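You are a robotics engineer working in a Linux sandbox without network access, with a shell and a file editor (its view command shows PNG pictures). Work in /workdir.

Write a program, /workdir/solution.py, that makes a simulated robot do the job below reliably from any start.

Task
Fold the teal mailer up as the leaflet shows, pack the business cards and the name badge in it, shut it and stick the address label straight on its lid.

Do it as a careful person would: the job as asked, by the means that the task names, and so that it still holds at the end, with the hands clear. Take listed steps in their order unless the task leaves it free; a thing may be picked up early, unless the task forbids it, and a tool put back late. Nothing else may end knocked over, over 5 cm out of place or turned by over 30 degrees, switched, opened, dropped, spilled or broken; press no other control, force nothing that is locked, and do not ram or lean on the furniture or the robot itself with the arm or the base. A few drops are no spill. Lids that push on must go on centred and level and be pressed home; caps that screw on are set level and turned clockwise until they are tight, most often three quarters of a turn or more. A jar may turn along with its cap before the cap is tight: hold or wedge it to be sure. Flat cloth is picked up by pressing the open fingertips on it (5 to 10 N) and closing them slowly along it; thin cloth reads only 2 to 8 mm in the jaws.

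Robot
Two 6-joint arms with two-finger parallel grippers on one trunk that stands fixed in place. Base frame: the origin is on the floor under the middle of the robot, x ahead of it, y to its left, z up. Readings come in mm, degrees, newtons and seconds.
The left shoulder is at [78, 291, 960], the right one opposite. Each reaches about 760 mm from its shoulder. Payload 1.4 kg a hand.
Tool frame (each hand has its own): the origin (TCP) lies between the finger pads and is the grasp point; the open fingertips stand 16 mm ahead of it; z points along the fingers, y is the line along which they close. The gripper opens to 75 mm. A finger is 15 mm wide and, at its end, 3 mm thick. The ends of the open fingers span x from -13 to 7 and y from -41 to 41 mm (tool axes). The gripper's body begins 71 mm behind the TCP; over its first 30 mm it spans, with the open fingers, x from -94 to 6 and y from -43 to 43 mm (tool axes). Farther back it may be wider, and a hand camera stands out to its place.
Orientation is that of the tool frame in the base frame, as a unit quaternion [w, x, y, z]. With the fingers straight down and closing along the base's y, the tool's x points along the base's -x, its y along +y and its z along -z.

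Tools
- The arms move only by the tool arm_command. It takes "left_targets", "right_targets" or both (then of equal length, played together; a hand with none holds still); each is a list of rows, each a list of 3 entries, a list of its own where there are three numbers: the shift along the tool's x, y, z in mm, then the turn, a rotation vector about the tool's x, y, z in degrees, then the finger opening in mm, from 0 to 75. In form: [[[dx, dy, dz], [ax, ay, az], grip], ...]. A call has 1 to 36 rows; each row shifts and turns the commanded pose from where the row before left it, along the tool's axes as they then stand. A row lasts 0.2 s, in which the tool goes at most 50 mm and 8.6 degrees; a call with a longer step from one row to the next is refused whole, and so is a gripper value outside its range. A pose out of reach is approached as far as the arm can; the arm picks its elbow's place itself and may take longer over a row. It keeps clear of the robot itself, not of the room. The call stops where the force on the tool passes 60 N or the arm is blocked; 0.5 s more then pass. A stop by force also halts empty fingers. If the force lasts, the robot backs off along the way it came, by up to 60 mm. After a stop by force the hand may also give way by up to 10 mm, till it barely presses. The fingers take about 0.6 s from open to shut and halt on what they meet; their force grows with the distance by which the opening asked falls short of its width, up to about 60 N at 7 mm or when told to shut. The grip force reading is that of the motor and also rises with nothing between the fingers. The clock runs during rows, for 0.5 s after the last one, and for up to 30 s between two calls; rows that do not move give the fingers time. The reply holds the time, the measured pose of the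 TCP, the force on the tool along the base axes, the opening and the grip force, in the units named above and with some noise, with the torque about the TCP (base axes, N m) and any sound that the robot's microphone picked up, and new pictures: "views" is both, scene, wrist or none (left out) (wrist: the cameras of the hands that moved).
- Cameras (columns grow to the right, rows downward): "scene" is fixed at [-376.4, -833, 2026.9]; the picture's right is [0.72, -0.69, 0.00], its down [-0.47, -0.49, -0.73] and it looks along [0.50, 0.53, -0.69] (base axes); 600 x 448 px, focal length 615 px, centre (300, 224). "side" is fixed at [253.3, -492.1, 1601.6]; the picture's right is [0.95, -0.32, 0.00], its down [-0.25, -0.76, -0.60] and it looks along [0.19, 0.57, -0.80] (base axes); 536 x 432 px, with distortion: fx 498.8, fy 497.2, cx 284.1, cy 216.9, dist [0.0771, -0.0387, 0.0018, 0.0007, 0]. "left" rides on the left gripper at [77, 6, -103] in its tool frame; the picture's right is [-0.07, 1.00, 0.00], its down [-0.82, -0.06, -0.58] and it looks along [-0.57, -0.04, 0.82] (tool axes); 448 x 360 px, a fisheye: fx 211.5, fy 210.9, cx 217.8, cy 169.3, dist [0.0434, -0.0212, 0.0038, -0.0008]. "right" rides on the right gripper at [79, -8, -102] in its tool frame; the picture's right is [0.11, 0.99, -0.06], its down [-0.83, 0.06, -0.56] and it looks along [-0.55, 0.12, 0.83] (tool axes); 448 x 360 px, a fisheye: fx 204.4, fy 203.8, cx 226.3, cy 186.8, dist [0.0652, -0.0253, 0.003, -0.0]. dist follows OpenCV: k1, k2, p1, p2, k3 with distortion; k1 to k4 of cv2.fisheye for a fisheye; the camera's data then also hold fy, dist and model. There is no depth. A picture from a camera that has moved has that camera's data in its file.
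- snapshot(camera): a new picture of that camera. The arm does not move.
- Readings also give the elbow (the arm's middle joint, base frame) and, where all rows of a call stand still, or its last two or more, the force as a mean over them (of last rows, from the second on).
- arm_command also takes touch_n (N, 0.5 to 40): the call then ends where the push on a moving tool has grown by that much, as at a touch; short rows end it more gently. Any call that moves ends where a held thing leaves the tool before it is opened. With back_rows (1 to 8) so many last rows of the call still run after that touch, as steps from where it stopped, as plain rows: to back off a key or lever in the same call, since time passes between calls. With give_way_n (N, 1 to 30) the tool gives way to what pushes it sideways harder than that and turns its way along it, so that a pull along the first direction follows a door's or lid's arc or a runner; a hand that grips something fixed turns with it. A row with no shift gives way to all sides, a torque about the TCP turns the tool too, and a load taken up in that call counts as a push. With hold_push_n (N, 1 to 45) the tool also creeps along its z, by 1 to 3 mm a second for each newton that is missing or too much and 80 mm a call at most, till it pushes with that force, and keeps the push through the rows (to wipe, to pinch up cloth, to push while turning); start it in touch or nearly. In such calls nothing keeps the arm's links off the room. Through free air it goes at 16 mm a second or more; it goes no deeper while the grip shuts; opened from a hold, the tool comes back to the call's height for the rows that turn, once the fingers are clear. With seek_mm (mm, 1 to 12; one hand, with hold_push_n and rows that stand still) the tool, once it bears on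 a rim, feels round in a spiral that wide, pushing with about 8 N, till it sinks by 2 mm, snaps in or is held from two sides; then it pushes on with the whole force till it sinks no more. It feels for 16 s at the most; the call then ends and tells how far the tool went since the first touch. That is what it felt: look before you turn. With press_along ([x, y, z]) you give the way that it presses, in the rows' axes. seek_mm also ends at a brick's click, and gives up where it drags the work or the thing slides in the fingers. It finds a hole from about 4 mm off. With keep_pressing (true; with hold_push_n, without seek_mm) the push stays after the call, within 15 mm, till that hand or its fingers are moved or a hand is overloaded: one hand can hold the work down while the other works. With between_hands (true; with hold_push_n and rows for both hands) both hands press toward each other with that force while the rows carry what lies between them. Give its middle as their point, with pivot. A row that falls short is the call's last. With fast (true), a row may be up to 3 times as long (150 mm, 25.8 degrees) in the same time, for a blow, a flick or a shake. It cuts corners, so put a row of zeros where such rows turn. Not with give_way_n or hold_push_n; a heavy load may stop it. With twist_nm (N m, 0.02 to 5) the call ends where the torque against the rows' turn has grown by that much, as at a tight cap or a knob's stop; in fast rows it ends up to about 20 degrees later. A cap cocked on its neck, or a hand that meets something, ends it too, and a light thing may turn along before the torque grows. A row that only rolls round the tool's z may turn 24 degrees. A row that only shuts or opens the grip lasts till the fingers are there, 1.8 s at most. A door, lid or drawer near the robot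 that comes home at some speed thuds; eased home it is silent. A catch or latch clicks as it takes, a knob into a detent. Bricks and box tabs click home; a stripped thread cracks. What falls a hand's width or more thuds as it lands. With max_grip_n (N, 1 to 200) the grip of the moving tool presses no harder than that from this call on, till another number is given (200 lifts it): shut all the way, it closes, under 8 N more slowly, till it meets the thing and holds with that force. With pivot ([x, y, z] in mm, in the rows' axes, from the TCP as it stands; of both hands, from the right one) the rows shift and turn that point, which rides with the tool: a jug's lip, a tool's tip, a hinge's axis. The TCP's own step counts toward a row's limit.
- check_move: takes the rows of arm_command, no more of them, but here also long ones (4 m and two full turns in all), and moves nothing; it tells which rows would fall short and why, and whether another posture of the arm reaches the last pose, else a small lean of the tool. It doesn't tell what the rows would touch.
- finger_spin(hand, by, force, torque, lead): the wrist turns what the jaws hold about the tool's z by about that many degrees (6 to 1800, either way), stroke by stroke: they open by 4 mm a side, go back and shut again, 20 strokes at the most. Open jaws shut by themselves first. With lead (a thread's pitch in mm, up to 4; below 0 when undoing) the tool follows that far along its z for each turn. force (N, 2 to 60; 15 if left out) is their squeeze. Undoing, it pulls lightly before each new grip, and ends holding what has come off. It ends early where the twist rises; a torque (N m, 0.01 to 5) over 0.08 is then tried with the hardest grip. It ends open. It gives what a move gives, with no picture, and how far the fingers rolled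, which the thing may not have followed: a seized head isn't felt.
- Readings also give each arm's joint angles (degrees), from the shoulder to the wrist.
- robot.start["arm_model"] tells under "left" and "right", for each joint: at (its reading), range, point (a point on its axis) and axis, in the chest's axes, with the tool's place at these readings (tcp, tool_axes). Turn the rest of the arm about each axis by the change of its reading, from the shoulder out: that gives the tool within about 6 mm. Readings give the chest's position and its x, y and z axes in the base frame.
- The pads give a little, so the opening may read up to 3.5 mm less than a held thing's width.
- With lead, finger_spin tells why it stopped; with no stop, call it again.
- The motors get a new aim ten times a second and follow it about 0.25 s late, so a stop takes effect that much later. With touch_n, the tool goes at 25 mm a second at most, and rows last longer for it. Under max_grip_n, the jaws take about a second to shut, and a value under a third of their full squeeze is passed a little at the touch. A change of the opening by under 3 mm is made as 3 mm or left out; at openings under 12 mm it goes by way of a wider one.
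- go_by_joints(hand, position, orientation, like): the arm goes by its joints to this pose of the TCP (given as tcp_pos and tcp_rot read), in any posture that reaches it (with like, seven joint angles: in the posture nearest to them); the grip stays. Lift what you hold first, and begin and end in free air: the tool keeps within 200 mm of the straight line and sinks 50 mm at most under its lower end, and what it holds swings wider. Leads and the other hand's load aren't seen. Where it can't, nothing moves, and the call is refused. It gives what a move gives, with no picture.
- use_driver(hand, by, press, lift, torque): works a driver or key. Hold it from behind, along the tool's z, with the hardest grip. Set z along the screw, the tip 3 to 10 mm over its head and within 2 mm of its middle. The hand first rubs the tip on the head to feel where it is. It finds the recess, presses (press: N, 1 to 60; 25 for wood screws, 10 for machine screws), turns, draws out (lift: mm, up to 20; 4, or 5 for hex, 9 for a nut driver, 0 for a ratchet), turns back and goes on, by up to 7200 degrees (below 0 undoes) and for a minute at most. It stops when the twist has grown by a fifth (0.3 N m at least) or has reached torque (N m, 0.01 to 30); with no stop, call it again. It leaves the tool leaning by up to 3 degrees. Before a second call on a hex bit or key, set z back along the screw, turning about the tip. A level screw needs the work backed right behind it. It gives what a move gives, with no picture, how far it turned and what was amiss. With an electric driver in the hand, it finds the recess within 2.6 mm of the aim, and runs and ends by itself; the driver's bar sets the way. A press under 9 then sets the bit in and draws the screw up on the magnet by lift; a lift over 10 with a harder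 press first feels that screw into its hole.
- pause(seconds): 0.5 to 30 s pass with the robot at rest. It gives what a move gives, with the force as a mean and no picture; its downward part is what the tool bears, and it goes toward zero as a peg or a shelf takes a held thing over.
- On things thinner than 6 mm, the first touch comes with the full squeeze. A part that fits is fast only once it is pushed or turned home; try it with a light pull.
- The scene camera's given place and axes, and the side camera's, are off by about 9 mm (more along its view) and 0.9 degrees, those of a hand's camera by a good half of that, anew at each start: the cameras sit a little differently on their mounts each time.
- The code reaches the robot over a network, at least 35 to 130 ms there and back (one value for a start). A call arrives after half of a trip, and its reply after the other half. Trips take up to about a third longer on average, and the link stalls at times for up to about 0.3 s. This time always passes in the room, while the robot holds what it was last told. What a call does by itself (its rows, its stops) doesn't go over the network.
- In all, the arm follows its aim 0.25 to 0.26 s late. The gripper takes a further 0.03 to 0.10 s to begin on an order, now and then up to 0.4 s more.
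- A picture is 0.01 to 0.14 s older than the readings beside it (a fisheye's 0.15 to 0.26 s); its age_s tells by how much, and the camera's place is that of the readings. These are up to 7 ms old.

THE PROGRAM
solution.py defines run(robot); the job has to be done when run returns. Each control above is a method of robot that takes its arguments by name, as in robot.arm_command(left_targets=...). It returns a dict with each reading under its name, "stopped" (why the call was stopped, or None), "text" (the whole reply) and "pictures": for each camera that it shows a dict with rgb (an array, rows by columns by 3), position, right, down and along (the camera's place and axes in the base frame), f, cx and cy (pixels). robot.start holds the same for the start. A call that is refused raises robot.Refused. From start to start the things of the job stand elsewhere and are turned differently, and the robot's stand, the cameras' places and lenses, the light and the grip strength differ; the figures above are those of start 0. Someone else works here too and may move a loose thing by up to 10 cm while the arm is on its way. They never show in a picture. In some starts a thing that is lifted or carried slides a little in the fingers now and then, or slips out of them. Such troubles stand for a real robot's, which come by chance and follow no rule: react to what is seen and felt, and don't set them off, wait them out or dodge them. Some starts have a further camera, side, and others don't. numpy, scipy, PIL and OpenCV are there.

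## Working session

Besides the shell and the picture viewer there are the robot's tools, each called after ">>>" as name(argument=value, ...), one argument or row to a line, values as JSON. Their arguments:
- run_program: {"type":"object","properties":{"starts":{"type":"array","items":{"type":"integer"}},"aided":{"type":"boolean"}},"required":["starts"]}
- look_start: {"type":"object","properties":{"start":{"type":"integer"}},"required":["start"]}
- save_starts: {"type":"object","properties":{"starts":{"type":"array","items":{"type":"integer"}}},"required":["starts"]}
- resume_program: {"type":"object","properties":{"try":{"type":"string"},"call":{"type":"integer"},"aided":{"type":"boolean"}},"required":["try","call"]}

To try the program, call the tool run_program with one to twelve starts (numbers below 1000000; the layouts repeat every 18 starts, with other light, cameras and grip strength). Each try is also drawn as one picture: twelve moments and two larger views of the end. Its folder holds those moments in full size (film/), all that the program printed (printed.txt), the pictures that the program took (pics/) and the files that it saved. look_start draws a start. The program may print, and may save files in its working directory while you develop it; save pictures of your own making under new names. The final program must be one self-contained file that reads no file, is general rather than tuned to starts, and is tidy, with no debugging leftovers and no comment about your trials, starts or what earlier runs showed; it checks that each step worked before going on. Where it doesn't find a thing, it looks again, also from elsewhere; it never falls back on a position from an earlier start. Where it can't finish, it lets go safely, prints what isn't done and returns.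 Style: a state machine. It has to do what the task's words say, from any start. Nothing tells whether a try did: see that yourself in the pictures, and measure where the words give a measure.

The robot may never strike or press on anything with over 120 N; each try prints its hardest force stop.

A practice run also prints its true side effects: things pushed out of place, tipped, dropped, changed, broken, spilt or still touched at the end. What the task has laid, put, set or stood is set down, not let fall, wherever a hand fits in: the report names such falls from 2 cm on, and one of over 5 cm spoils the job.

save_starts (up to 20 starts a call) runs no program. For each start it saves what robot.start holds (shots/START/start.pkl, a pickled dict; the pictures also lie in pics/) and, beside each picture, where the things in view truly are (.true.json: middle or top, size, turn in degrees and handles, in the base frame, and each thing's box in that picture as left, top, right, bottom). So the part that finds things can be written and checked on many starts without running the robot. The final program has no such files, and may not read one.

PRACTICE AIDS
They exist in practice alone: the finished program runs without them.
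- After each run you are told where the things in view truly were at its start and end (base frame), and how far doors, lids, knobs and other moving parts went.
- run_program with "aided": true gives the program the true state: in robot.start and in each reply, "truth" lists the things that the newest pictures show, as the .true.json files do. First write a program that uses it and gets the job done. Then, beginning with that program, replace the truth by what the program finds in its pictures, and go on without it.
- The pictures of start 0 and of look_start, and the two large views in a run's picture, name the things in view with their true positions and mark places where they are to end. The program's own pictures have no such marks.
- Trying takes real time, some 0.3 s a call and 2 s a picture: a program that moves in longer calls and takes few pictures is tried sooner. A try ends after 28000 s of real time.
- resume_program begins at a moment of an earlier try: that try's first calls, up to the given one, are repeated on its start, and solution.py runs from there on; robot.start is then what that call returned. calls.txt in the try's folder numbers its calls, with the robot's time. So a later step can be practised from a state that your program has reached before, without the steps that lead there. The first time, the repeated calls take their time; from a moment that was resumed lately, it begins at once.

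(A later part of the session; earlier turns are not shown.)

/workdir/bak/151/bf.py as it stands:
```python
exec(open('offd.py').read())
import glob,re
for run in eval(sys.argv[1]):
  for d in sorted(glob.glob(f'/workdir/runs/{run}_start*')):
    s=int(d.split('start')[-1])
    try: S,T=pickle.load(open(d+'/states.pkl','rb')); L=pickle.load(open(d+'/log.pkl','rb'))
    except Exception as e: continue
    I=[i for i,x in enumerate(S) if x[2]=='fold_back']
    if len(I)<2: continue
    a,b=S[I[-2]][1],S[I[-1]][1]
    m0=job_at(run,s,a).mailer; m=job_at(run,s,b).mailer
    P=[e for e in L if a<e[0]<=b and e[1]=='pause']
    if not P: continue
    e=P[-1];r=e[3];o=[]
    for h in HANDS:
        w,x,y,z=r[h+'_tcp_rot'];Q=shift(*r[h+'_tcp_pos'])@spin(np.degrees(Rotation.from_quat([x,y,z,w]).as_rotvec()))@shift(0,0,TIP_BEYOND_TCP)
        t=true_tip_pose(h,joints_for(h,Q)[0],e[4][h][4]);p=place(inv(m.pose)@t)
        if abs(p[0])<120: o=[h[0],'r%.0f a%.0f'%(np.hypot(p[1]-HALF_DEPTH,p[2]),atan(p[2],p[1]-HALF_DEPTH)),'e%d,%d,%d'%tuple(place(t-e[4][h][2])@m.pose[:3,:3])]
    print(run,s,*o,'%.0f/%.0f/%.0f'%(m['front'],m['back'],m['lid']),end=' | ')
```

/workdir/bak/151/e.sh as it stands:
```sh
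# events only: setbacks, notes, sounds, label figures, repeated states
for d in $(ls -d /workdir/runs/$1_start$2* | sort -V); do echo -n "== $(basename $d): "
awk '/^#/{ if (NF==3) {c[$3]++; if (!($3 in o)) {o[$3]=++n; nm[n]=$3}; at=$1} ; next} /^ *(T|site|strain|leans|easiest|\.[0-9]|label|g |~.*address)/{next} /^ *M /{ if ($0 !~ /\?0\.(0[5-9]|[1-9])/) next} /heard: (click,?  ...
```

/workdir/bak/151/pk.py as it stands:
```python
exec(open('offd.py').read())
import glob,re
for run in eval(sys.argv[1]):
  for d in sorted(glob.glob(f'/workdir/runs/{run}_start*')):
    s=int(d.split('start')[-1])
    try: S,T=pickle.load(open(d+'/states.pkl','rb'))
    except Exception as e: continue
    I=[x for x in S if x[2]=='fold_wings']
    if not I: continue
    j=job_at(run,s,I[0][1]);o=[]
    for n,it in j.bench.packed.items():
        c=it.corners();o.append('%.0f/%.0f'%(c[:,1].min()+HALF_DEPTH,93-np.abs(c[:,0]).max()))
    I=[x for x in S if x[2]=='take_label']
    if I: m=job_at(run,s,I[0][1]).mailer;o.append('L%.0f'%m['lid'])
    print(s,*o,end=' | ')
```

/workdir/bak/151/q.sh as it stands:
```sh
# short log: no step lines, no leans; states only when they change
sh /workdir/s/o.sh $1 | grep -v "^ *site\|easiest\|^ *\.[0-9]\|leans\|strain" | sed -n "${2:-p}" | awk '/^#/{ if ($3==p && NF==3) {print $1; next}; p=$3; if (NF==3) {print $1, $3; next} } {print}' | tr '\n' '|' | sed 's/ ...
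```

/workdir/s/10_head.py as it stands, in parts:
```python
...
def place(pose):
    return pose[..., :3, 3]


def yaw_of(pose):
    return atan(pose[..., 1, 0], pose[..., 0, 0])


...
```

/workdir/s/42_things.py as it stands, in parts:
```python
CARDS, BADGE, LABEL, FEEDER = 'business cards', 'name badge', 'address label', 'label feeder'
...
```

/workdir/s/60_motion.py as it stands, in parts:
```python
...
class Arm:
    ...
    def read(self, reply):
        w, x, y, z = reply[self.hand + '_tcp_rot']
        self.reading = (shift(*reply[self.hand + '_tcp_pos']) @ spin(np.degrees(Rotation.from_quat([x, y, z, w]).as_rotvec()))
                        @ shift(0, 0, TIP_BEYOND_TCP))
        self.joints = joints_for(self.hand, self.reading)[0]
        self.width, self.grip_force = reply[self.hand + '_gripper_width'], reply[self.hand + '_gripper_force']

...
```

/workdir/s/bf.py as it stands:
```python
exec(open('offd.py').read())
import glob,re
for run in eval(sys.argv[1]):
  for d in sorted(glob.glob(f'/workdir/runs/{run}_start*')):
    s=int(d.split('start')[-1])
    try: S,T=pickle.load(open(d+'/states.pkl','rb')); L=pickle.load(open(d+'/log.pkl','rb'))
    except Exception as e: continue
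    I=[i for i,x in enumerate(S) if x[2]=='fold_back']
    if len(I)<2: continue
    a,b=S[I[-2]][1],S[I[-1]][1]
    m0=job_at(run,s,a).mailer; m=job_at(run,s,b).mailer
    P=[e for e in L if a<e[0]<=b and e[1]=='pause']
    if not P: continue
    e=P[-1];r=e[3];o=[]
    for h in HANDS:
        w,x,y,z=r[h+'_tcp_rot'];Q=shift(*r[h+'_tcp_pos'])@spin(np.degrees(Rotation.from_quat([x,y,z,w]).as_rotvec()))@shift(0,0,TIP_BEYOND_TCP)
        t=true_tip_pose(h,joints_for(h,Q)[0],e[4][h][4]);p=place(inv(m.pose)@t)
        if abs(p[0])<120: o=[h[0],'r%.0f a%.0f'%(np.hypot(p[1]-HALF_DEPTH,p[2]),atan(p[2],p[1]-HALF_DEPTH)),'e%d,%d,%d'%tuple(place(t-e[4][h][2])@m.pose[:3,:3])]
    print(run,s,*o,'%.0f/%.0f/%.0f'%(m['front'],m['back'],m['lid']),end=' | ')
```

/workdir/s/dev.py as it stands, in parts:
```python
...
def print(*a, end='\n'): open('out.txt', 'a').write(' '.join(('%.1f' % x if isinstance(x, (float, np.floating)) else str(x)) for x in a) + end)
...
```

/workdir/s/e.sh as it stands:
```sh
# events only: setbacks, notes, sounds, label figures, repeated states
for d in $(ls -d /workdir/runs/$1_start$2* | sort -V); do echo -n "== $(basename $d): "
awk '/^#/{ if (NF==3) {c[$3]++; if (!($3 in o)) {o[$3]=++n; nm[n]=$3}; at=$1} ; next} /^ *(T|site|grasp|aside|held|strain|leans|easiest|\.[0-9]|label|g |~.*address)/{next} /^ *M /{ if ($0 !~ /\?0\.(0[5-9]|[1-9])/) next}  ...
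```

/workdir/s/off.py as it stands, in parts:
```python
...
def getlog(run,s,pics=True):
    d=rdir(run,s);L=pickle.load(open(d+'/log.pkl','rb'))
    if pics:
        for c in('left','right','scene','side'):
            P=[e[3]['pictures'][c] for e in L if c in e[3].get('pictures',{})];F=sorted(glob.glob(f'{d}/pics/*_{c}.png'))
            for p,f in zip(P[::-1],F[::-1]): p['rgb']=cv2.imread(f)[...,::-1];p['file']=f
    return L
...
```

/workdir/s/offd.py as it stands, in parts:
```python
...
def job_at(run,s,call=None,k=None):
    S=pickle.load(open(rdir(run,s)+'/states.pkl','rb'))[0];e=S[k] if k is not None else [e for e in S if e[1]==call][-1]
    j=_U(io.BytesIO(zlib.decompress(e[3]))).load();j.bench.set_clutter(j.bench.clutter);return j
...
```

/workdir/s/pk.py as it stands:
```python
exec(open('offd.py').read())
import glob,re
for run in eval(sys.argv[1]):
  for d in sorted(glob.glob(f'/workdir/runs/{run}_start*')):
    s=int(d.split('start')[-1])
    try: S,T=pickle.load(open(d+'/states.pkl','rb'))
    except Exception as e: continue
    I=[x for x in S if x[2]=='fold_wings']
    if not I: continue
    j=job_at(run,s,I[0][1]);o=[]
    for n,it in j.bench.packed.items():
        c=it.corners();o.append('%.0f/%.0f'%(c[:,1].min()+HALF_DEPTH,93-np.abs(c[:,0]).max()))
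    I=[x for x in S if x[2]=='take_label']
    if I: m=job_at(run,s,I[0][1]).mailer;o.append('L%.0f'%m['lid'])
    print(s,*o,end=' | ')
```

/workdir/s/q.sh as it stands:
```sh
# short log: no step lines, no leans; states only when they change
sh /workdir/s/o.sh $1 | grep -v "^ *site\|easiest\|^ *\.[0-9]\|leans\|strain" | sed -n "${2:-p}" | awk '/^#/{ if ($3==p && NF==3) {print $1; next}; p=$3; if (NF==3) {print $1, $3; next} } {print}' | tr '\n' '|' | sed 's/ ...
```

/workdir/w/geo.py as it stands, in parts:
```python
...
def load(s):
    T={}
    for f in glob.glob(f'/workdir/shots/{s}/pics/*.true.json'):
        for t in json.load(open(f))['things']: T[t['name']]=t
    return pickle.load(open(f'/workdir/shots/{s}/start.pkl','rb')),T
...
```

>>> run_program(
  starts=[271,273,275,277,279,280,282,284,286],
)

```text
start 271: the program ran to its end; ended at 1409 s after 598 calls; force stops 0; side effects: none; picture: runs/152_start271/film.png
truly, at the start (base frame, mm): teal mailer middle [407.0, -38.0, 754.0], turned -111.0 degrees; business cards middle [647.0, -264.0, 762.0], turned 76.0 degrees; teal mailer inside top [411.0, -40.0, 755.0], turned -111.0 degrees; name badge middle [434.0, -304.0, 761.0], turned 25.0 degrees; address label middle [601.0, 254.0, 828.0], turned -121.0 degrees; teal mailer front wall middle [329.0, -8.0, 754.0], turned to 0.0 degrees (shut 90.0, open 0.0); teal mailer left front ear middle [374.0, 106.0, 754.0], turned to -0.0 degrees (shut 90.0, open 0.0); teal mailer right front ear middle [286.0, -123.0, 754.0], turned to -0.0 degrees (shut 90.0, open 0.0); teal mailer right wall top middle [349.0, -189.0, 754.0], turned to 0.0 degrees (shut 90.0, open 0.0); teal mailer right outer wall middle [360.0, -159.0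, 754.0], turned to 0.0 degrees (shut 90.0, open 0.0); teal mailer right inner wall middle [338.0, -217.0, 754.0], turned to 0.0 degrees (shut 90.0, open 0.0); teal mailer left outer wall middle [454.0, 83.0, 754.0], turned to 0.0 degrees (shut 90.0, open 0.0); teal mailer left wall top middle [465.0, 112.0, 754.0], turned to 0.0 degrees (shut 90.0, open 0.0); teal mailer right back ear middle [440.0, -182.0, 754.0], turned to 0.0 degrees (shut 90.0, open 0.0); teal mailer left inner wall middle [476.0, 141.0, 754.0], turned to 0.0 degrees (shut 90.0, open 0.0); teal mailer back wall middle [485.0, -68.0, 754.0], turned to -0.0 degrees (shut 90.0, open 0.0)
truly, at the end (base frame, mm): teal mailer middle [482.0, -82.0, 754.0], turned -97.0 degrees; business cards middle [480.0, -119.0, 764.0], turned -7.0 degrees; teal mailer inside top [486.0, -82.0, 755.0], turned -97.0 degrees; name badge middle [494.0, -44.0, 763.0], turned -6.0 degrees; address label middle [474.0, -102.0, 811.0], turned -98.0 degrees; name slat middle [347.0, -552.0, 770.0], turned -97.0 degrees; name slat middle [384.0, -556.0, 770.0], turned -97.0 degrees; name slat middle [422.0, -561.0, 770.0], turned -97.0 degrees; teal mailer right wall top middle [470.0, -180.0, 812.0], turned to 90.8 degrees (shut 90.0, open 0.0); teal mailer right front ear middle [439.0, -176.0, 781.0], turned to 89.5 degrees (shut 90.0, open 0.0); slat holder middle [441.0, -563.0, 760.0], turned -97.0 degrees; name slat middle [460.0, -566.0, 770.0], turned -97.0 degrees; teal mailer right outer wall middle [470.0, -182.0, 783.0], turned to 89.6 degrees (shut 90.0, open 0.0); teal mailer right inner wall middle [470.0, -177.0, 783.0], turned to 89.0 degrees (shut 90.0, open 0.0); teal mailer right lid wing middle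 [471.0, -169.0, 788.0], turned to 103.0 degrees (shut 90.0, open 0.0); name slat middle [498.0, -570.0, 770.0], turned -97.0 degrees
truly, parts that move: teal mailer front wall turns from 90 (shut) to 0 (open) degrees: 0 at the start, 0 to 147.2 on the way, 89.4 at the end; teal mailer left front ear turns from 90 (shut) to 0 (open) degrees: -0 at the start, -22.8 to 151.3 on the way, 89.5 at the end; teal mailer right front ear turns from 90 (shut) to 0 (open) degrees: -0 at the start, -9.9 to 151.6 on the way, 89.5 at the end; teal mailer right wall top turns from 90 (shut) to 0 (open) degrees: 0 at the start, 0 to 103.2 on the way, 90.8 at the end; teal mailer right outer wall turns from 90 (shut) to 0 (open) degrees: 0 at the start, 0 to 90.6 on the way, 89.6 at the end; teal mailer right inner wall turns from 90 (shut) to 0 (open) degrees: 0 at the start, 0 to 100.4 on the way, 89 at the end; teal mailer left outer wall turns from 90 (shut) to 0 (open) degrees: 0 at the start, 0 to 90.6 on the way, 89.6 at the end; teal mailer left wall top turns from 90 (shut) to 0 (open) degrees: 0 at the start, -0.2 to 103.1 on the way, 94.3 at the end

start 273: the program ran to its end; ended at 1775 s after 776 calls; force stops 0; side effects: none; picture: runs/152_start273/film.png
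truly, at the start (base frame, mm): teal mailer middle [485.0, 89.0, 753.0], turned -2.0 degrees; business cards middle [444.0, -182.0, 761.0], turned 105.0 degrees; teal mailer inside top [485.0, 93.0, 754.0], turned -2.0 degrees; name badge middle [704.0, -82.0, 760.0], turned 123.0 degrees; address label middle [441.0, 427.0, 828.0], turned -68.0 degrees; teal mailer left back ear middle [365.0, 176.0, 753.0], turned to 0.0 degrees (shut 90.0, open 0.0); teal mailer left lid wing middle [377.0, 261.0, 753.0], turned to 0.0 degrees (shut 90.0, open 0.0); teal mailer left wall top middle [324.0, 95.0, 753.0], turned to 0.0 degrees (shut 90.0, open 0.0); teal mailer left outer wall middle [355.0, 93.0, 753.0], turned to -0.0 degrees (shut 90.0, open 0.0); teal mailer left inner wall middle [293.0, 96.0, 753.0], turned to 0.0 degrees (shut 90.0, open 0.0); name slat middle [458.0, -429.0, 770.0], turned -78.0 degrees; teal mailer back wall middle [488.0, 173.0, 753.0], turned to -0.0 degrees (shut 90.0, open 0.0); teal mailer lid middle [491.0, 256.0, 753.0], turned to -0.0 degrees (shut 90.0, open 0.0); name slat middle [497.0, -421.0, 770.0], turned -78.0 degrees; teal mailer tuck flap middle [493.0, 336.0, 753.0], turned to -0.0 degrees (shut 90.0, open 0.0); teal mailer left front ear middle [360.0, 11.0, 753.0], turned to -0.0 degrees (shut 90.0, open 0.0)
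truly, at the end (base frame, mm): teal mailer middle [473.0, -78.0, 753.0], turned -97.0 degrees; business cards middle [477.0, -111.0, 763.0], turned 173.0 degrees; teal mailer inside top [477.0, -79.0, 754.0], turned -97.0 degrees; name badge middle [494.0, -40.0, 762.0], turned 172.0 degrees; address label middle [469.0, -96.0, 811.0], turned -95.0 degrees; name slat middle [458.0, -429.0, 770.0], turned -78.0 degrees; label feeder middle [482.0, 444.0, 790.0], turned -67.0 degrees; name slat middle [497.0, -421.0, 770.0], turned -78.0 degrees; teal mailer right wall top middle [461.0, -176.0, 811.0], turned to 95.5 degrees (shut 90.0, open 0.0); teal mailer right front ear middle [430.0, -172.0, 781.0], turned to 89.5 degrees (shut 90.0, open 0.0); name slat middle [536.0, -413.0, 770.0], turned -78.0 degrees; teal mailer right outer wall middle [461.0, -178.0, 783.0], turned to 89.6 degrees (shut 90.0, open 0.0); teal mailer right inner wall middle [461.0, -173.0, 783.0], turned to 83.8 degrees (shut 90.0, open 0.0); teal mailer right lid wing middle [462.0, -165.0, 788.0], turned to 102.9 degrees (shut 90.0, open 0.0); teal mailer right back ear middle [491.0, -180.0, 780.0], turned to 89.5 degrees (shut 90.0, open 0.0); slat holder middle [556.0, -409.0, 760.0], turned -78.0 degrees
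truly, parts that move: teal mailer left back ear turns from 90 (shut) to 0 (open) degrees: 0 at the start, -38.8 to 151.8 on the way, 89.5 at the end; teal mailer left lid wing turns from 90 (shut) to 0 (open) degrees: 0 at the start, 0 to 172 on the way, 103 at the end; teal mailer left wall top turns from 90 (shut) to 0 (open) degrees: 0 at the start, -0.2 to 102.8 on the way, 95.9 at the end; teal mailer left outer wall turns from 90 (shut) to 0 (open) degrees: -0 at the start, -0 to 90.5 on the way, 89.6 at the end; teal mailer left inner wall turns from 90 (shut) to 0 (open) degrees: 0 at the start, 0 to 103.6 on the way, 83.3 at the end; teal mailer back wall turns from 90 (shut) to 0 (open) degrees: -0 at the start, -0 to 155.4 on the way, 90.9 at the end; teal mailer lid turns from 90 (shut) to 0 (open) degrees: -0 at the start, -16.1 to 91.5 on the way, 91.2 at the end; teal mailer tuck flap turns from 90 (shut) to 0 (open) degrees: -0 at the start, -0.8 to 114 on the way, 88.3 at the end

start 275: the program ran to its end; ended at 1528 s after 669 calls; force stops 0; side effects: none; picture: runs/152_start275/film.png
truly, at the start (base frame, mm): teal mailer middle [428.0, 38.0, 754.0], turned -95.0 degrees; business cards middle [471.0, -292.0, 762.0], turned 172.0 degrees; teal mailer inside top [432.0, 38.0, 755.0], turned -95.0 degrees; name badge middle [328.0, -326.0, 761.0], turned 157.0 degrees; address label middle [622.0, 307.0, 828.0], turned -91.0 degrees; teal mailer left front ear middle [358.0, 168.0, 754.0], turned to -0.0 degrees (shut 90.0, open 0.0); teal mailer right front ear middle [334.0, -76.0, 754.0], turned to -0.0 degrees (shut 90.0, open 0.0); teal mailer front wall middle [345.0, 46.0, 754.0], turned to 0.0 degrees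 (shut 90.0, open 0.0); teal mailer right inner wall middle [410.0, -153.0, 754.0], turned to 0.0 degrees (shut 90.0, open 0.0); teal mailer right wall top middle [413.0, -122.0, 754.0], turned to 0.0 degrees (shut 90.0, open 0.0); teal mailer right outer wall middle [416.0, -91.0, 754.0], turned to 0.0 degrees (shut 90.0, open 0.0); teal mailer left outer wall middle [440.0, 168.0, 754.0], turned to 0.0 degrees (shut 90.0, open 0.0); teal mailer left wall top middle [443.0, 199.0, 754.0], turned to 0.0 degrees (shut 90.0, open 0.0); teal mailer left inner wall middle [446.0, 229.0, 754.0], turned to 0.0 degrees (shut 90.0, open 0.0); teal mailer right back ear middle [498.0, -92.0, 754.0], turned to 0.0 degrees (shut 90.0, open 0.0); teal mailer left back ear middle [522.0, 152.0, 754.0], turned to 0.0 degrees (shut 90.0, open 0.0)
truly, at the end (base frame, mm): teal mailer middle [477.0, -38.0, 754.0], turned -73.0 degrees; business cards middle [493.0, -72.0, 764.0], turned -164.0 degrees; teal mailer inside top [481.0, -36.0, 755.0], turned -73.0 degrees; name badge middle [473.0, -1.0, 763.0], turned -164.0 degrees; address label middle [483.0, -55.0, 812.0], turned -73.0 degrees; name slat middle [329.0, -491.0, 770.0], turned -100.0 degrees; name slat middle [366.0, -498.0, 770.0], turned -100.0 degrees; name slat middle [403.0, -504.0, 770.0], turned -100.0 degrees; name slat middle [440.0, -510.0, 770.0], turned -100.0 degrees; slat holder middle [421.0, -507.0, 760.0], turned -100.0 degrees; name slat middle [476.0, -517.0, 770.0], turned -100.0 degrees; name slat middle [513.0, -523.0, 770.0], turned -100.0 degrees; teal mailer right front ear middle [476.0, -141.0, 782.0], turned to 89.5 degrees (shut 90.0, open 0.0); teal mailer right wall top middle [506.0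, -132.0, 812.0], turned to 93.0 degrees (shut 90.0, open 0.0); teal mailer right outer wall middle [507.0, -134.0, 783.0], turned to 89.6 degrees (shut 90.0, open 0.0); teal mailer right inner wall middle [505.0, -129.0, 783.0], turned to 86.7 degrees (shut 90.0, open 0.0)
truly, parts that move: teal mailer left front ear turns from 90 (shut) to 0 (open) degrees: -0 at the start, -14.4 to 140 on the way, 89.5 at the end; teal mailer right front ear turns from 90 (shut) to 0 (open) degrees: -0 at the start, -1.1 to 149.8 on the way, 89.5 at the end; teal mailer front wall turns from 90 (shut) to 0 (open) degrees: 0 at the start, 0 to 144.9 on the way, 89.4 at the end; teal mailer right inner wall turns from 90 (shut) to 0 (open) degrees: 0 at the start, -0.5 to 105.1 on the way, 86.7 at the end; teal mailer right wall top turns from 90 (shut) to 0 (open) degrees: 0 at the start, 0 to 98.7 on the way, 93 at the end; teal mailer right outer wall turns from 90 (shut) to 0 (open) degrees: 0 at the start, 0 to 91.1 on the way, 89.6 at the end; teal mailer left outer wall turns from 90 (shut) to 0 (open) degrees: 0 at the start, 0 to 90.5 on the way, 89.6 at the end; teal mailer left wall top turns from 90 (shut) to 0 (open) degrees: 0 at the start, -0.2 to 100.9 on the way, 95.5 at the end

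start 277: the program ran to its end; ended at 1511 s after 671 calls; force stops 0; side effects: none; picture: runs/152_start277/film.png
truly, at the start (base frame, mm): teal mailer middle [468.0, 7.0, 760.0], turned -81.0 degrees; business cards middle [363.0, -247.0, 768.0], turned -74.0 degrees; teal mailer inside top [472.0, 7.0, 761.0], turned -81.0 degrees; name badge middle [630.0, -266.0, 768.0], turned -122.0 degrees; address label middle [525.0, 267.0, 835.0], turned -57.0 degrees; teal mailer left front ear middle [368.0, 116.0, 760.0], turned to -0.0 degrees (shut 90.0, open 0.0); teal mailer left outer wall middle [448.0, 135.0, 760.0], turned to 0.0 degrees (shut 90.0, open 0.0); teal mailer front wall middle [385.0, -6.0, 760.0], turned to 0.0 degrees (shut 90.0, open 0.0); teal mailer left wall top middle [444.0, 166.0, 760.0], turned to 0.0 degrees (shut 90.0, open 0.0); teal mailer left inner wall middle [439.0, 197.0, 760.0], turned to 0.0 degrees (shut 90.0, open 0.0); teal mailer left back ear middle [531.0, 140.0, 760.0], turned to 0.0 degrees (shut 90.0, open 0.0); name slat middle [428.0, -494.0, 776.0], turned -87.0 degrees; teal mailer back wall middle [551.0, 19.0, 760.0], turned to -0.0 degrees (shut 90.0, open 0.0); name slat middle [465.0, -492.0, 776.0], turned -87.0 degrees; teal mailer right front ear middle [405.0, -127.0, 760.0], turned to -0.0 degrees (shut 90.0, open 0.0); label feeder middle [562.0, 291.0, 797.0], turned -57.0 degrees
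truly, at the end (base frame, mm): teal mailer middle [466.0, -51.0, 760.0], turned -95.0 degrees; business cards middle [463.0, -84.0, 770.0], turned 175.0 degrees; teal mailer inside top [470.0, -51.0, 761.0], turned -95.0 degrees; name badge middle [474.0, -13.0, 770.0], turned 175.0 degrees; address label middle [461.0, -67.0, 818.0], turned -94.0 degrees; name slat middle [428.0, -494.0, 776.0], turned -87.0 degrees; name slat middle [465.0, -492.0, 776.0], turned -87.0 degrees; name slat middle [502.0, -489.0, 776.0], turned -87.0 degrees; teal mailer right wall top middle [457.0, -149.0, 818.0], turned to 95.6 degrees (shut 90.0, open 0.0); slat holder middle [520.0, -488.0, 766.0], turned -87.0 degrees; teal mailer right front ear middle [426.0, -146.0, 788.0], turned to 89.5 degrees (shut 90.0, open 0.0); name slat middle [539.0, -487.0, 776.0], turned -87.0 degrees; label feeder middle [562.0, 291.0, 797.0], turned -57.0 degrees; teal mailer right outer wall middle [457.0, -151.0, 789.0], turned to 89.6 degrees (shut 90.0, open 0.0); teal mailer right inner wall middle [457.0, -146.0, 789.0], turned to 83.7 degrees (shut 90.0, open 0.0); teal mailer right lid wing middle [458.0, -138.0, 795.0], turned to 103.0 degrees (shut 90.0, open 0.0)
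truly, parts that move: teal mailer left front ear turns from 90 (shut) to 0 (open) degrees: -0 at the start, -19.8 to 148 on the way, 89.5 at the end; teal mailer left outer wall turns from 90 (shut) to 0 (open) degrees: 0 at the start, 0 to 90.5 on the way, 89.6 at the end; teal mailer front wall turns from 90 (shut) to 0 (open) degrees: 0 at the start, 0 to 146.2 on the way, 89.4 at the end; teal mailer left wall top turns from 90 (shut) to 0 (open) degrees: 0 at the start, -0.2 to 97 on the way, 95.7 at the end; teal mailer left inner wall turns from 90 (shut) to 0 (open) degrees: 0 at the start, 0 to 104.8 on the way, 83.6 at the end; teal mailer left back ear turns from 90 (shut) to 0 (open) degrees: 0 at the start, -27.6 to 154.9 on the way, 89.5 at the end; teal mailer back wall turns from 90 (shut) to 0 (open) degrees: -0 at the start, -0 to 152 on the way, 90.9 at the end; teal mailer right front ear turns from 90 (shut) to 0 (open) degrees: -0 at the start, -19.8 to 149.3 on the way, 89.5 at the end

start 279: the program ran to its end; ended at 1553 s after 689 calls; force stops 0; side effects: none; picture: runs/152_start279/film.png
truly, at the start (base frame, mm): teal mailer middle [445.0, 104.0, 743.0], turned -92.0 degrees; business cards middle [576.0, -151.0, 751.0], turned 20.0 degrees; teal mailer inside top [449.0, 104.0, 744.0], turned -92.0 degrees; name badge middle [704.0, -105.0, 750.0], turned -92.0 degrees; address label middle [589.0, 427.0, 818.0], turned -109.0 degrees; teal mailer left front ear middle [367.0, 230.0, 743.0], turned to -0.0 degrees (shut 90.0, open 0.0); teal mailer front wall middle [361.0, 108.0, 743.0], turned to 0.0 degrees (shut 90.0, open 0.0); teal mailer left outer wall middle [450.0, 234.0, 743.0], turned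 to 0.0 degrees (shut 90.0, open 0.0); teal mailer left wall top middle [451.0, 266.0, 743.0], turned to 0.0 degrees (shut 90.0, open 0.0); teal mailer left inner wall middle [452.0, 296.0, 743.0], turned to 0.0 degrees (shut 90.0, open 0.0); teal mailer left back ear middle [532.0, 224.0, 743.0], turned to 0.0 degrees (shut 90.0, open 0.0); teal mailer back wall middle [529.0, 101.0, 743.0], turned to -0.0 degrees (shut 90.0, open 0.0); teal mailer right front ear middle [358.0, -15.0, 743.0], turned to -0.0 degrees (shut 90.0, open 0.0); teal mailer right outer wall middle [440.0, -25.0, 743.0], turned to 0.0 degrees (shut 90.0, open 0.0); teal mailer right wall top middle [439.0, -57.0, 743.0], turned to 0.0 degrees (shut 90.0, open 0.0); teal mailer left lid wing middle [617.0, 212.0, 743.0], turned to 0.0 degrees (shut 90.0, open 0.0)
truly, at the end (base frame, mm): teal mailer middle [464.0, 108.0, 743.0], turned -93.0 degrees; business cards middle [470.0, 71.0, 753.0], turned -2.0 degrees; teal mailer inside top [468.0, 108.0, 744.0], turned -93.0 degrees; name badge middle [475.0, 143.0, 752.0], turned 177.0 degrees; address label middle [459.0, 90.0, 800.0], turned -93.0 degrees; teal mailer left wall top middle [468.0, 207.0, 801.0], turned to 95.7 degrees (shut 90.0, open 0.0); teal mailer left front ear middle [437.0, 208.0, 771.0], turned to 89.5 degrees (shut 90.0, open 0.0); teal mailer left outer wall middle [468.0, 209.0, 772.0], turned to 89.6 degrees (shut 90.0, open 0.0); teal mailer left lid wing middle [467.0, 196.0, 778.0], turned to 102.9 degrees (shut 90.0, open 0.0); teal mailer left inner wall middle [468.0, 204.0, 772.0], turned to 83.5 degrees (shut 90.0, open 0.0); name slat middle [558.0, -371.0, 758.0], turned -78.0 degrees; teal mailer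 left back ear middle [499.0, 205.0, 770.0], turned to 89.5 degrees (shut 90.0, open 0.0); teal mailer front wall middle [409.0, 111.0, 772.0], turned to 89.4 degrees (shut 90.0, open 0.0); teal mailer tuck flap middle [411.0, 110.0, 771.0], turned to 88.1 degrees (shut 90.0, open 0.0); name slat middle [593.0, -363.0, 758.0], turned -78.0 degrees; teal mailer lid middle [464.0, 108.0, 799.0], turned to 91.4 degrees (shut 90.0, open 0.0)
truly, parts that move: teal mailer left front ear turns from 90 (shut) to 0 (open) degrees: -0 at the start, -21 to 152.2 on the way, 89.5 at the end; teal mailer front wall turns from 90 (shut) to 0 (open) degrees: 0 at the start, 0 to 146.6 on the way, 89.4 at the end; teal mailer left outer wall turns from 90 (shut) to 0 (open) degrees: 0 at the start, 0 to 90.5 on the way, 89.6 at the end; teal mailer left wall top turns from 90 (shut) to 0 (open) degrees: 0 at the start, -0.2 to 103.2 on the way, 95.7 at the end; teal mailer left inner wall turns from 90 (shut) to 0 (open) degrees: 0 at the start, 0 to 104 on the way, 83.5 at the end; teal mailer left back ear turns from 90 (shut) to 0 (open) degrees: 0 at the start, -27 to 151.9 on the way, 89.5 at the end; teal mailer back wall turns from 90 (shut) to 0 (open) degrees: -0 at the start, -0 to 151.3 on the way, 90.8 at the end; teal mailer right front ear turns from 90 (shut) to 0 (open) degrees: -0 at the start, -21 to 144.4 on the way, 89.5 at the end

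start 280: the program ran to its end; ended at 1738 s after 702 calls; force stops 0; side effects: none; picture: runs/152_start280/film.png
truly, at the start (base frame, mm): teal mailer middle [409.0, 124.0, 760.0], turned -37.0 degrees; business cards middle [565.0, -170.0, 769.0], turned 87.0 degrees; teal mailer inside top [411.0, 127.0, 761.0], turned -37.0 degrees; name badge middle [459.0, -226.0, 767.0], turned -128.0 degrees; address label middle [327.0, 411.0, 835.0], turned -78.0 degrees; teal mailer left outer wall middle [305.0, 201.0, 760.0], turned to 0.0 degrees (shut 90.0, open 0.0); teal mailer left wall top middle [279.0, 220.0, 760.0], turned to 0.0 degrees (shut 90.0, open 0.0); teal mailer left back ear middle [360.0, 263.0, 760.0], turned to 0.0 degrees (shut 90.0, open 0.0); teal mailer left inner wall middle [255.0, 238.0, 760.0], turned to 0.0 degrees (shut 90.0, open 0.0); teal mailer left front ear middle [262.0, 130.0, 760.0], turned to -0.0 degrees (shut 90.0, open 0.0); teal mailer back wall middle [459.0, 191.0, 760.0], turned to -0.0 degrees (shut 90.0, open 0.0); teal mailer left lid wing middle [418.0, 327.0, 760.0], turned to 0.0 degrees (shut 90.0, open 0.0); teal mailer front wall middle [359.0, 56.0, 760.0], turned to 0.0 degrees (shut 90.0, open 0.0); teal mailer lid middle [508.0, 258.0, 760.0], turned to -0.0 degrees (shut 90.0, open 0.0); label feeder middle [370.0, 421.0, 797.0], turned -78.0 degrees; teal mailer right front ear middle [458.0, -16.0, 760.0], turned to -0.0 degrees (shut 90.0, open 0.0)
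truly, at the end (base frame, mm): teal mailer middle [428.0, -44.0, 760.0], turned -91.0 degrees; business cards middle [431.0, -80.0, 771.0], turned 0.0 degrees; name badge middle [439.0, -7.0, 769.0], turned 179.0 degrees; address label middle [426.0, -62.0, 817.0], turned -89.0 degrees; label feeder middle [370.0, 421.0, 797.0], turned -78.0 degrees; name slat middle [398.0, -453.0, 776.0], turned -86.0 degrees; name slat middle [435.0, -450.0, 776.0], turned -86.0 degrees; name slat middle [471.0, -448.0, 776.0], turned -86.0 degrees; slat holder middle [489.0, -447.0, 766.0], turned -86.0 degrees; name slat middle [508.0, -446.0, 776.0], turned -86.0 degrees; teal mailer right wall top middle [426.0, -143.0, 818.0], turned to 95.4 degrees (shut 90.0, open 0.0); name slat middle [544.0, -443.0, 776.0], turned -86.0 degrees; teal mailer right outer wall middle [426.0, -145.0, 789.0], turned to 89.6 degrees (shut 90.0, open 0.0); teal mailer right inner wall middle [426.0, -140.0, 789.0], turned to 83.8 degrees (shut 90.0, open 0.0); teal mailer right lid wing middle [426.0, -132.0, 795.0], turned to 103.0 degrees (shut 90.0, open 0.0); teal mailer right back ear middle [456.0, -143.0, 787.0], turned to 89.5 degrees (shut 90.0, open 0.0)
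truly, parts that move: teal mailer left outer wall turns from 90 (shut) to 0 (open) degrees: 0 at the start, 0 to 90.7 on the way, 89.6 at the end; teal mailer left wall top turns from 90 (shut) to 0 (open) degrees: 0 at the start, 0 to 102.9 on the way, 95.7 at the end; teal mailer left back ear turns from 90 (shut) to 0 (open) degrees: 0 at the start, -39.3 to 152.8 on the way, 89.5 at the end; teal mailer left inner wall turns from 90 (shut) to 0 (open) degrees: 0 at the start, 0 to 106.5 on the way, 83.6 at the end; teal mailer left front ear turns from 90 (shut) to 0 (open) degrees: -0 at the start, -21.9 to 162.1 on the way, 89.5 at the end; teal mailer back wall turns from 90 (shut) to 0 (open) degrees: -0 at the start, -0 to 155.2 on the way, 90.8 at the end; teal mailer left lid wing turns from 90 (shut) to 0 (open) degrees: 0 at the start, -1 to 172 on the way, 103 at the end; teal mailer front wall turns from 90 (shut) to 0 (open) degrees: 0 at the start, 0 to 146.9 on the way, 89.7 at the end

start 282: the program ran to its end; ended at 1472 s after 645 calls; force stops 0; side effects: none; picture: runs/152_start282/film.png
truly, at the start (base frame, mm): teal mailer middle [423.0, -19.0, 758.0], turned -85.0 degrees; business cards middle [555.0, -256.0, 767.0], turned -146.0 degrees; teal mailer inside top [427.0, -19.0, 759.0], turned -85.0 degrees; name badge middle [410.0, -282.0, 765.0], turned 55.0 degrees; address label middle [616.0, 239.0, 833.0], turned -124.0 degrees; name slat middle [331.0, -508.0, 774.0], turned -96.0 degrees; name slat middle [369.0, -512.0, 774.0], turned -96.0 degrees; name slat middle [407.0, -516.0, 774.0], turned -96.0 degrees; teal mailer left front ear middle [331.0, 96.0, 758.0], turned to -0.0 degrees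 (shut 90.0, open 0.0); slat holder middle [426.0, -518.0, 764.0], turned -96.0 degrees; name slat middle [445.0, -520.0, 774.0], turned -96.0 degrees; teal mailer front wall middle [340.0, -26.0, 758.0], turned to 0.0 degrees (shut 90.0, open 0.0); teal mailer left outer wall middle [412.0, 111.0, 758.0], turned to 0.0 degrees (shut 90.0, open 0.0); teal mailer left wall top middle [409.0, 142.0, 758.0], turned to 0.0 degrees (shut 90.0, open 0.0); teal mailer left inner wall middle [407.0, 172.0, 758.0], turned to 0.0 degrees (shut 90.0, open 0.0); name slat middle [483.0, -525.0, 774.0], turned -96.0 degrees
truly, at the end (base frame, mm): teal mailer middle [451.0, 4.0, 758.0], turned -90.0 degrees; business cards middle [450.0, -32.0, 768.0], turned -180.0 degrees; teal mailer inside top [455.0, 4.0, 759.0], turned -90.0 degrees; address label middle [448.0, -17.0, 815.0], turned -87.0 degrees; name slat middle [331.0, -508.0, 774.0], turned -96.0 degrees; name slat middle [369.0, -512.0, 774.0], turned -96.0 degrees; name slat middle [407.0, -516.0, 774.0], turned -96.0 degrees; slat holder middle [426.0, -518.0, 764.0], turned -96.0 degrees; name slat middle [445.0, -520.0, 774.0], turned -96.0 degrees; name slat middle [483.0, -525.0, 774.0], turned -96.0 degrees; name slat middle [521.0, -529.0, 774.0], turned -96.0 degrees; teal mailer left wall top middle [450.0, 102.0, 816.0], turned to 94.9 degrees (shut 90.0, open 0.0); teal mailer left front ear middle [419.0, 102.0, 786.0], turned to 89.5 degrees (shut 90.0, open 0.0); teal mailer right wall top middle [451.0, -95.0, 816.0], turned to 95.6 degrees (shut 90.0, open 0.0); teal mailer left outer wall middle [450.0, 105.0, 787.0], turned to 89.6 degrees (shut 90.0, open 0.0); teal mailer left inner wall middle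 [450.0, 100.0, 787.0], turned to 85.0 degrees (shut 90.0, open 0.0)
truly, parts that move: teal mailer left front ear turns from 90 (shut) to 0 (open) degrees: -0 at the start, -19 to 169.1 on the way, 89.5 at the end; teal mailer front wall turns from 90 (shut) to 0 (open) degrees: 0 at the start, 0 to 145.9 on the way, 89.6 at the end; teal mailer left outer wall turns from 90 (shut) to 0 (open) degrees: 0 at the start, 0 to 90.5 on the way, 89.6 at the end; teal mailer left wall top turns from 90 (shut) to 0 (open) degrees: 0 at the start, -0.2 to 102.6 on the way, 94.9 at the end; teal mailer left inner wall turns from 90 (shut) to 0 (open) degrees: 0 at the start, 0 to 105.6 on the way, 85 at the end; teal mailer right inner wall turns from 90 (shut) to 0 (open) degrees: 0 at the start, 0 to 104.4 on the way, 83.7 at the end; teal mailer right front ear turns from 90 (shut) to 0 (open) degrees: -0 at the start, -19 to 146.1 on the way, 89.5 at the end; teal mailer right wall top turns from 90 (shut) to 0 (open) degrees: 0 at the start, 0 to 103.1 on the way, 95.6 at the end

start 284: the program ran to its end; ended at 1414 s after 618 calls; force stops 0; side effects: none; picture: runs/152_start284/film.png
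truly, at the start (base frame, mm): teal mailer middle [430.0, 113.0, 756.0], turned -64.0 degrees; business cards middle [660.0, -127.0, 764.0], turned -126.0 degrees; teal mailer inside top [433.0, 115.0, 757.0], turned -64.0 degrees; name badge middle [467.0, -204.0, 764.0], turned 119.0 degrees; address label middle [570.0, 458.0, 831.0], turned -102.0 degrees; teal mailer left front ear middle [302.0, 188.0, 756.0], turned to -0.0 degrees (shut 90.0, open 0.0); teal mailer left wall top middle [360.0, 258.0, 756.0], turned to 0.0 degrees (shut 90.0, open 0.0); teal mailer left outer wall middle [373.0, 230.0, 756.0], turned to 0.0 degrees (shut 90.0, open 0.0); teal mailer left inner wall middle [346.0, 286.0, 756.0], turned to 0.0 degrees (shut 90.0, open 0.0); teal mailer left back ear middle [451.0, 259.0, 756.0], turned to 0.0 degrees (shut 90.0, open 0.0); teal mailer front wall middle [354.0, 77.0, 756.0], turned to 0.0 degrees (shut 90.0, open 0.0); teal mailer back wall middle [505.0, 149.0, 756.0], turned to -0.0 degrees (shut 90.0, open 0.0); teal mailer left lid wing middle [532.0, 289.0, 756.0], turned to 0.0 degrees (shut 90.0, open 0.0); name slat middle [533.0, -349.0, 774.0], turned -76.0 degrees; teal mailer lid middle [580.0, 185.0, 756.0], turned to -0.0 degrees (shut 90.0, open 0.0); teal mailer right front ear middle [409.0, -33.0, 756.0], turned to -0.0 degrees (shut 90.0, open 0.0)
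truly, at the end (base frame, mm): teal mailer middle [448.0, 101.0, 756.0], turned -83.0 degrees; teal mailer inside top [452.0, 101.0, 757.0], turned -83.0 degrees; name badge middle [451.0, 138.0, 766.0], turned -173.0 degrees; address label middle [449.0, 79.0, 814.0], turned -82.0 degrees; teal mailer left wall top middle [436.0, 199.0, 814.0], turned to 95.8 degrees (shut 90.0, open 0.0); teal mailer left front ear middle [405.0, 195.0, 784.0], turned to 89.5 degrees (shut 90.0, open 0.0); teal mailer left outer wall middle [436.0, 201.0, 786.0], turned to 89.6 degrees (shut 90.0, open 0.0); teal mailer left inner wall middle [437.0, 196.0, 786.0], turned to 83.5 degrees (shut 90.0, open 0.0); teal mailer left lid wing middle [437.0, 188.0, 791.0], turned to 103.0 degrees (shut 90.0, open 0.0); teal mailer left back ear middle [467.0, 202.0, 784.0], turned to 89.5 degrees (shut 90.0, open 0.0); name slat middle [533.0, -349.0, 774.0], turned -76.0 degrees; name slat middle [572.0, -339.0, 774.0], turned -76.0 degrees; teal mailer lid middle [448.0, 101.0, 812.0], turned to 91.3 degrees (shut 90.0, open 0.0); teal mailer front wall middle [393.0, 95.0, 785.0], turned to 89.4 degrees (shut 90.0, open 0.0); teal mailer tuck flap middle [395.0, 95.0, 784.0], turned to 88.2 degrees (shut 90.0, open 0.0); label feeder middle [613.0, 449.0, 793.0], turned -102.0 degrees
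truly, parts that move: teal mailer left front ear turns from 90 (shut) to 0 (open) degrees: -0 at the start, -1.2 to 154.5 on the way, 89.5 at the end; teal mailer left wall top turns from 90 (shut) to 0 (open) degrees: 0 at the start, -0.2 to 103 on the way, 95.8 at the end; teal mailer left outer wall turns from 90 (shut) to 0 (open) degrees: 0 at the start, 0 to 90.5 on the way, 89.6 at the end; teal mailer left inner wall turns from 90 (shut) to 0 (open) degrees: 0 at the start, 0 to 103.4 on the way, 83.5 at the end; teal mailer left back ear turns from 90 (shut) to 0 (open) degrees: 0 at the start, -33.9 to 153.9 on the way, 89.5 at the end; teal mailer front wall turns from 90 (shut) to 0 (open) degrees: 0 at the start, 0 to 145.2 on the way, 89.4 at the end; teal mailer back wall turns from 90 (shut) to 0 (open) degrees: -0 at the start, -0 to 154.1 on the way, 90.9 at the end; teal mailer left lid wing turns from 90 (shut) to 0 (open) degrees: 0 at the start, 0 to 172 on the way, 103 at the end

start 286: the program ran to its end; ended at 1411 s after 615 calls; force stops 0; side effects: none; picture: runs/152_start286/film.png
truly, at the start (base frame, mm): teal mailer middle [382.0, -102.0, 749.0], turned -94.0 degrees; business cards middle [408.0, -388.0, 757.0], turned -72.0 degrees; teal mailer inside top [386.0, -102.0, 750.0], turned -94.0 degrees; name badge middle [514.0, -301.0, 756.0], turned -98.0 degrees; address label middle [452.0, 235.0, 823.0], turned -63.0 degrees; teal mailer left front ear middle [309.0, 27.0, 749.0], turned to -0.0 degrees (shut 90.0, open 0.0); name slat middle [307.0, -588.0, 766.0], turned -95.0 degrees; teal mailer left outer wall middle [392.0, 28.0, 749.0], turned to 0.0 degrees (shut 90.0, open 0.0);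 teal mailer left wall top middle [394.0, 59.0, 749.0], turned to 0.0 degrees (shut 90.0, open 0.0); name slat middle [347.0, -591.0, 766.0], turned -95.0 degrees; teal mailer left inner wall middle [397.0, 90.0, 749.0], turned to 0.0 degrees (shut 90.0, open 0.0); teal mailer front wall middle [299.0, -95.0, 749.0], turned to 0.0 degrees (shut 90.0, open 0.0); name slat middle [387.0, -595.0, 766.0], turned -95.0 degrees; teal mailer left back ear middle [474.0, 15.0, 749.0], turned to 0.0 degrees (shut 90.0, open 0.0); slat holder middle [407.0, -596.0, 755.0], turned -95.0 degrees; name slat middle [427.0, -598.0, 766.0], turned -95.0 degrees
truly, at the end (base frame, mm): teal mailer middle [468.0, -58.0, 749.0], turned -96.0 degrees; business cards middle [469.0, -94.0, 759.0], turned -6.0 degrees; teal mailer inside top [472.0, -59.0, 750.0], turned -96.0 degrees; name badge middle [482.0, -21.0, 758.0], turned -6.0 degrees; address label middle [465.0, -79.0, 806.0], turned -95.0 degrees; name slat middle [307.0, -588.0, 766.0], turned -95.0 degrees; label feeder middle [492.0, 256.0, 785.0], turned -63.0 degrees; name slat middle [347.0, -591.0, 766.0], turned -95.0 degrees; name slat middle [387.0, -595.0, 766.0], turned -95.0 degrees; teal mailer right wall top middle [458.0, -156.0, 807.0], turned to 95.7 degrees (shut 90.0, open 0.0); name slat middle [427.0, -598.0, 766.0], turned -95.0 degrees; slat holder middle [407.0, -596.0, 755.0], turned -95.0 degrees; teal mailer right front ear middle [427.0, -153.0, 777.0], turned to 89.5 degrees (shut 90.0, open 0.0); teal mailer right outer wall middle [458.0, -159.0, 778.0], turned to 89.6 degrees (shut 90.0, open 0.0); teal mailer right inner wall middle [458.0, -153.0, 778.0], turned to 83.5 degrees (shut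 90.0, open 0.0); teal mailer right lid wing middle [459.0, -145.0, 784.0], turned to 102.9 degrees (shut 90.0, open 0.0)
truly, parts that move: teal mailer left front ear turns from 90 (shut) to 0 (open) degrees: -0 at the start, -21.5 to 158.2 on the way, 89.5 at the end; teal mailer left outer wall turns from 90 (shut) to 0 (open) degrees: 0 at the start, 0 to 90.5 on the way, 89.6 at the end; teal mailer left wall top turns from 90 (shut) to 0 (open) degrees: 0 at the start, -0.2 to 102.4 on the way, 93.8 at the end; teal mailer left inner wall turns from 90 (shut) to 0 (open) degrees: 0 at the start, 0 to 104.4 on the way, 86.1 at the end; teal mailer front wall turns from 90 (shut) to 0 (open) degrees: 0 at the start, 0 to 146.8 on the way, 89.4 at the end; teal mailer left back ear turns from 90 (shut) to 0 (open) degrees: 0 at the start, -33.1 to 159 on the way, 89.5 at the end; teal mailer right inner wall turns from 90 (shut) to 0 (open) degrees: 0 at the start, 0 to 103.6 on the way, 83.5 at the end; teal mailer right wall top turns from 90 (shut) to 0 (open) degrees: 0 at the start, 0 to 103 on the way, 95.7 at the end
```

```bash
cd /workdir/s; sed -i 's/(T|site|strain|/(T|site|grasp|aside|held|strain|/' e.sh; sh e.sh 152 '' 1100; python3 bf.py "(152,)"; echo; python3 pk.py "(152,)"; echo
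```

```text
== 152_start271: rake 2.2 [ 642.1 -262.9  770.2] -14.2 -107.0|gape 61.4 58.9|askew -0.5 [19.4 -5.  60. ]| sur1 out3 fro2 bac3 ear3 sid4 pac5 ite1 win3 fla2 shu2 lid1 lab2 lab1 lab1 ins1
== 152_start273: #144 lay_out_blank: the business cards moved|!#401 stop row 5 (right hand): the held thing left the tool|rake 38.5 [701.7 -81.9 768.2] 32.1 -107.0|rake 1.9 [ 615.1 -134.   768. ] 32.3 -107.0|#629 shut: something holds the right hand back|gape 61.8 58.9|askew 2.7 [16.8 -0.  60.4]| sur1 out4 fro2 bac3 ear5 sid6 pac6 ite1 win3 fla2 shu3 lid1 lab2 lab1 lab1 ins1
== 152_start275: #290 fold_sides: the right hand does not hold what it should|#503 shut: something holds the right hand back|!#570 stop row 1 (right hand): the held thing left the tool|gape 62.1 59.1|askew 0.4 [16.1 -0.  60.1]| sur1 out3 fro2 bac3 ear3 sid4 pac6 ite1 win3 fla2 shu3 lid1 lab2 lab1 lab1 ins1
== 152_start277: gape 62.4 58.9|askew 2.1 [13.8 -3.1 60.7]| sur1 out5 fro2 bac3 ear4 sid4 pac5 ite1 win3 fla2 shu2 lid1 lab2 lab1 lab1 ins1
== 152_start279: rake 25.8 [ 698.9 -112.4  758.4] -2.7 -107.0|gape 61.6 58.7|askew 0.3 [17.4 -5.7 59.7]| sur1 out4 fro2 bac4 ear3 sid4 pac5 ite1 win3 fla2 shu2 lid1 lab2 lab1 lab1 ins1
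== 152_start280: #366 fold_sides: the left hand does not hold what it should|#423 pack: no name badge to be seen|#436 pack: no name badge to be seen|#453 pack: no name badge to be seen|M 393,25,761/-90  ?0.06|gape 62.8 58.7|askew 2.1 [16.6 -0.5 60.6]| sur1 out3 fro2 bac3 ear5 sid5 pac8 ite1 win3 fla2 shu2 lid1 lab2 lab1 lab1 ins1
== 152_start282: gape 62.2 58.6|askew 3.8 [18.6 -0.7 60.2]| sur1 out3 fro2 bac3 ear4 sid3 pac5 ite1 win3 fla2 shu2 lid1 lab2 lab1 lab1 ins1
== 152_start284: gape 60.8 57.7|askew 1.7 [20.2 -2.5 60.1]| sur1 out3 fro2 bac3 ear3 sid4 pac5 ite1 win3 fla2 shu2 lid1 lab2 lab1 lab1 ins1
== 152_start286: gape 61.8 58.5|askew 1.3 [18.2 -0.2 60. ]| sur1 out3 fro2 bac3 ear3 sid3 pac5 ite1 win3 fla2 shu2 lid1 lab2 lab1 lab1 ins1
152 271 r r62 a149 e-1,-1,8 91/91/2 | 152 273 r r73 a156 e-4,-14,11 70/94/4 | 152 275 r r74 a156 e-2,-15,10 61/92/12 | 152 277 r r59 a148 e-4,1,8 87/91/2 | 152 279 r r62 a149 e-4,-2,14 86/90/2 | 152 280 l r66 a153 e5,-7,10 69/95/-0 | 152 282 r r73 a156 e-1,-12,11 67/95/7 | 152 284 r r68 a153 e-2,-8,13 69/94/-0 | 152 286 r r63 a150 e-2,-3,15 80/92/2 | 
271 10/28 23/30 L85 | 273 17/34 30/32 L86 | 275 17/31 23/36 L85 | 277 8/31 20/32 L85 | 279 19/32 23/35 L92 | 280 9/29 24/33 L85 | 282 7/30 30/36 L86 | 284 17/32 20/34 L85 | 286 12/31 23/34 L86 | 
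```

```bash
cd /workdir/s; sh q.sh 152_280 '/pack/,/fold_wings/p' 900; python3 - <<'E'
exec(open('offd.py').read())
S,T=pickle.load(open('/workdir/runs/152_start280/states.pkl','rb'))
for n in sorted({x[1] for x in S if x[2] in('pack','lay_out_blank')}):
    j=job_at(152,280,n);t=j.bench.things.get(BADGE);print(n,t and (place(t.pose).round(),int(yaw_of(t.pose)),round(t.scale,2)),end=' | ')
L=getlog(152,280);print([(e[0],e[2].get('camera')[0]) for e in L if e[1]=='snapshot' and 405<e[0]<480])
E
sed -n '/^def spot_thing/,$p' 42_things.py
```

```text
#423 pack|pack: no name badge to be seen|#436|M 407,-134/-91 lfe=90|pack: no name badge to be seen|#453|M 407,-134/-91|pack: no name badge to be seen|#472|M 407,-134/-91|M 392,24/-90|g 57.4 4.9|grasp -0.7 57.4 4.4|M 393,25/-90 ?0.06|M 393,23/-90|#507|#510|g 36.5 0.5|g 35.7 2.0|grasp -0.7 35.7 2.4|M 392,25/-90|M 393,23/-90|#534|#537|#537 settle_items|#537 fold_wings|

144 (array([ 462., -221.,  776.]), -128, np.float64(1.01)) | 183 (array([ 462., -221.,  776.]), -128, np.float64(1.01)) | 199 (array([ 462., -221.,  776.]), -128, np.float64(1.01)) | 423 (array([ 462., -221.,  776.]), -128, np.float64(1.01)) | 436 (array([ 487., -243.,  776.]), -114, np.float64(1.02)) | 453 (array([ 487., -243.,  776.]), -114, np.float64(1.02)) | 472 (array([ 490., -236.,  776.]), -114, np.float64(1.01)) | 507 (array([ 490., -236.,  776.]), -114, np.float64(1.01)) | 510 (array([ 490., -236.,  776.]), -114, np.float64(1.01)) | 534 (array([403.,  63., 778.]), 0, np.float64(1.01)) | 537 None | [(422, 'l'), (423, 'r'), (426, 'r'), (428, 'r'), (430, 'r'), (432, 'r'), (434, 'r'), (436, 'r'), (439, 'r'), (440, 'l'), (443, 'r'), (445, 'r'), (448, 'r'), (450, 'r'), (453, 'r'), (456, 'r'), (457, 'l'), (460, 'r'), (462, 'r'), (464, 'r'), (466, 'r'), (468, 'r'),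 (470, 'r'), (472, 'r'), (475, 'r'), (476, 'l')]
def spot_thing(name, view, height):
    """How surely (0 to 1), and where on a level at this height, a picture shows a thing's top."""
    tint, _, *area = LOOKS[name].patches[0]
    level = level_points(np.arange(200, 840, 4.0), np.arange(-720, 640, 4.0), height)
    tinted = sample(TINTS[tint](view).clip(0, 1), view.project(level))
    lone = (tinted - cv2.blur(tinted, (27, 27))) * (unit(place(view.pose) - level)[..., Z] > 0.45)
    lone = cv2.blur(lone, (max(1, int(min(area[1] - area[0], area[3] - area[2]) / 5)),) * 2).ravel()
    anchors = level.reshape(-1, 3)[np.argsort(-lone)[:np.clip((lone > 0.35).sum(), 1, 900)]]
    poses = (shift(*anchors.T)[:, None] @ turn(Z, np.arange(0, 360, 12)) @ shift(*-patch_points(*area).mean(0))).reshape(-1, 4, 4)
    scores, finds = likeness(name, view, poses), []
    for _ in range(4):
        best = scores.argmax()
        share, thing = fit_thing(Thing(name, poses[best], 1.0), [view])
        finds.append((max(scores[best], likeness(name, view, thing.pose[None], thing.scale)[0]) * share ** 4, thing))
        scores[norm(place(poses) - place(poses[best]), axis=1) < 60] = 0
    return max(finds, key=lambda find: find[0])
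```

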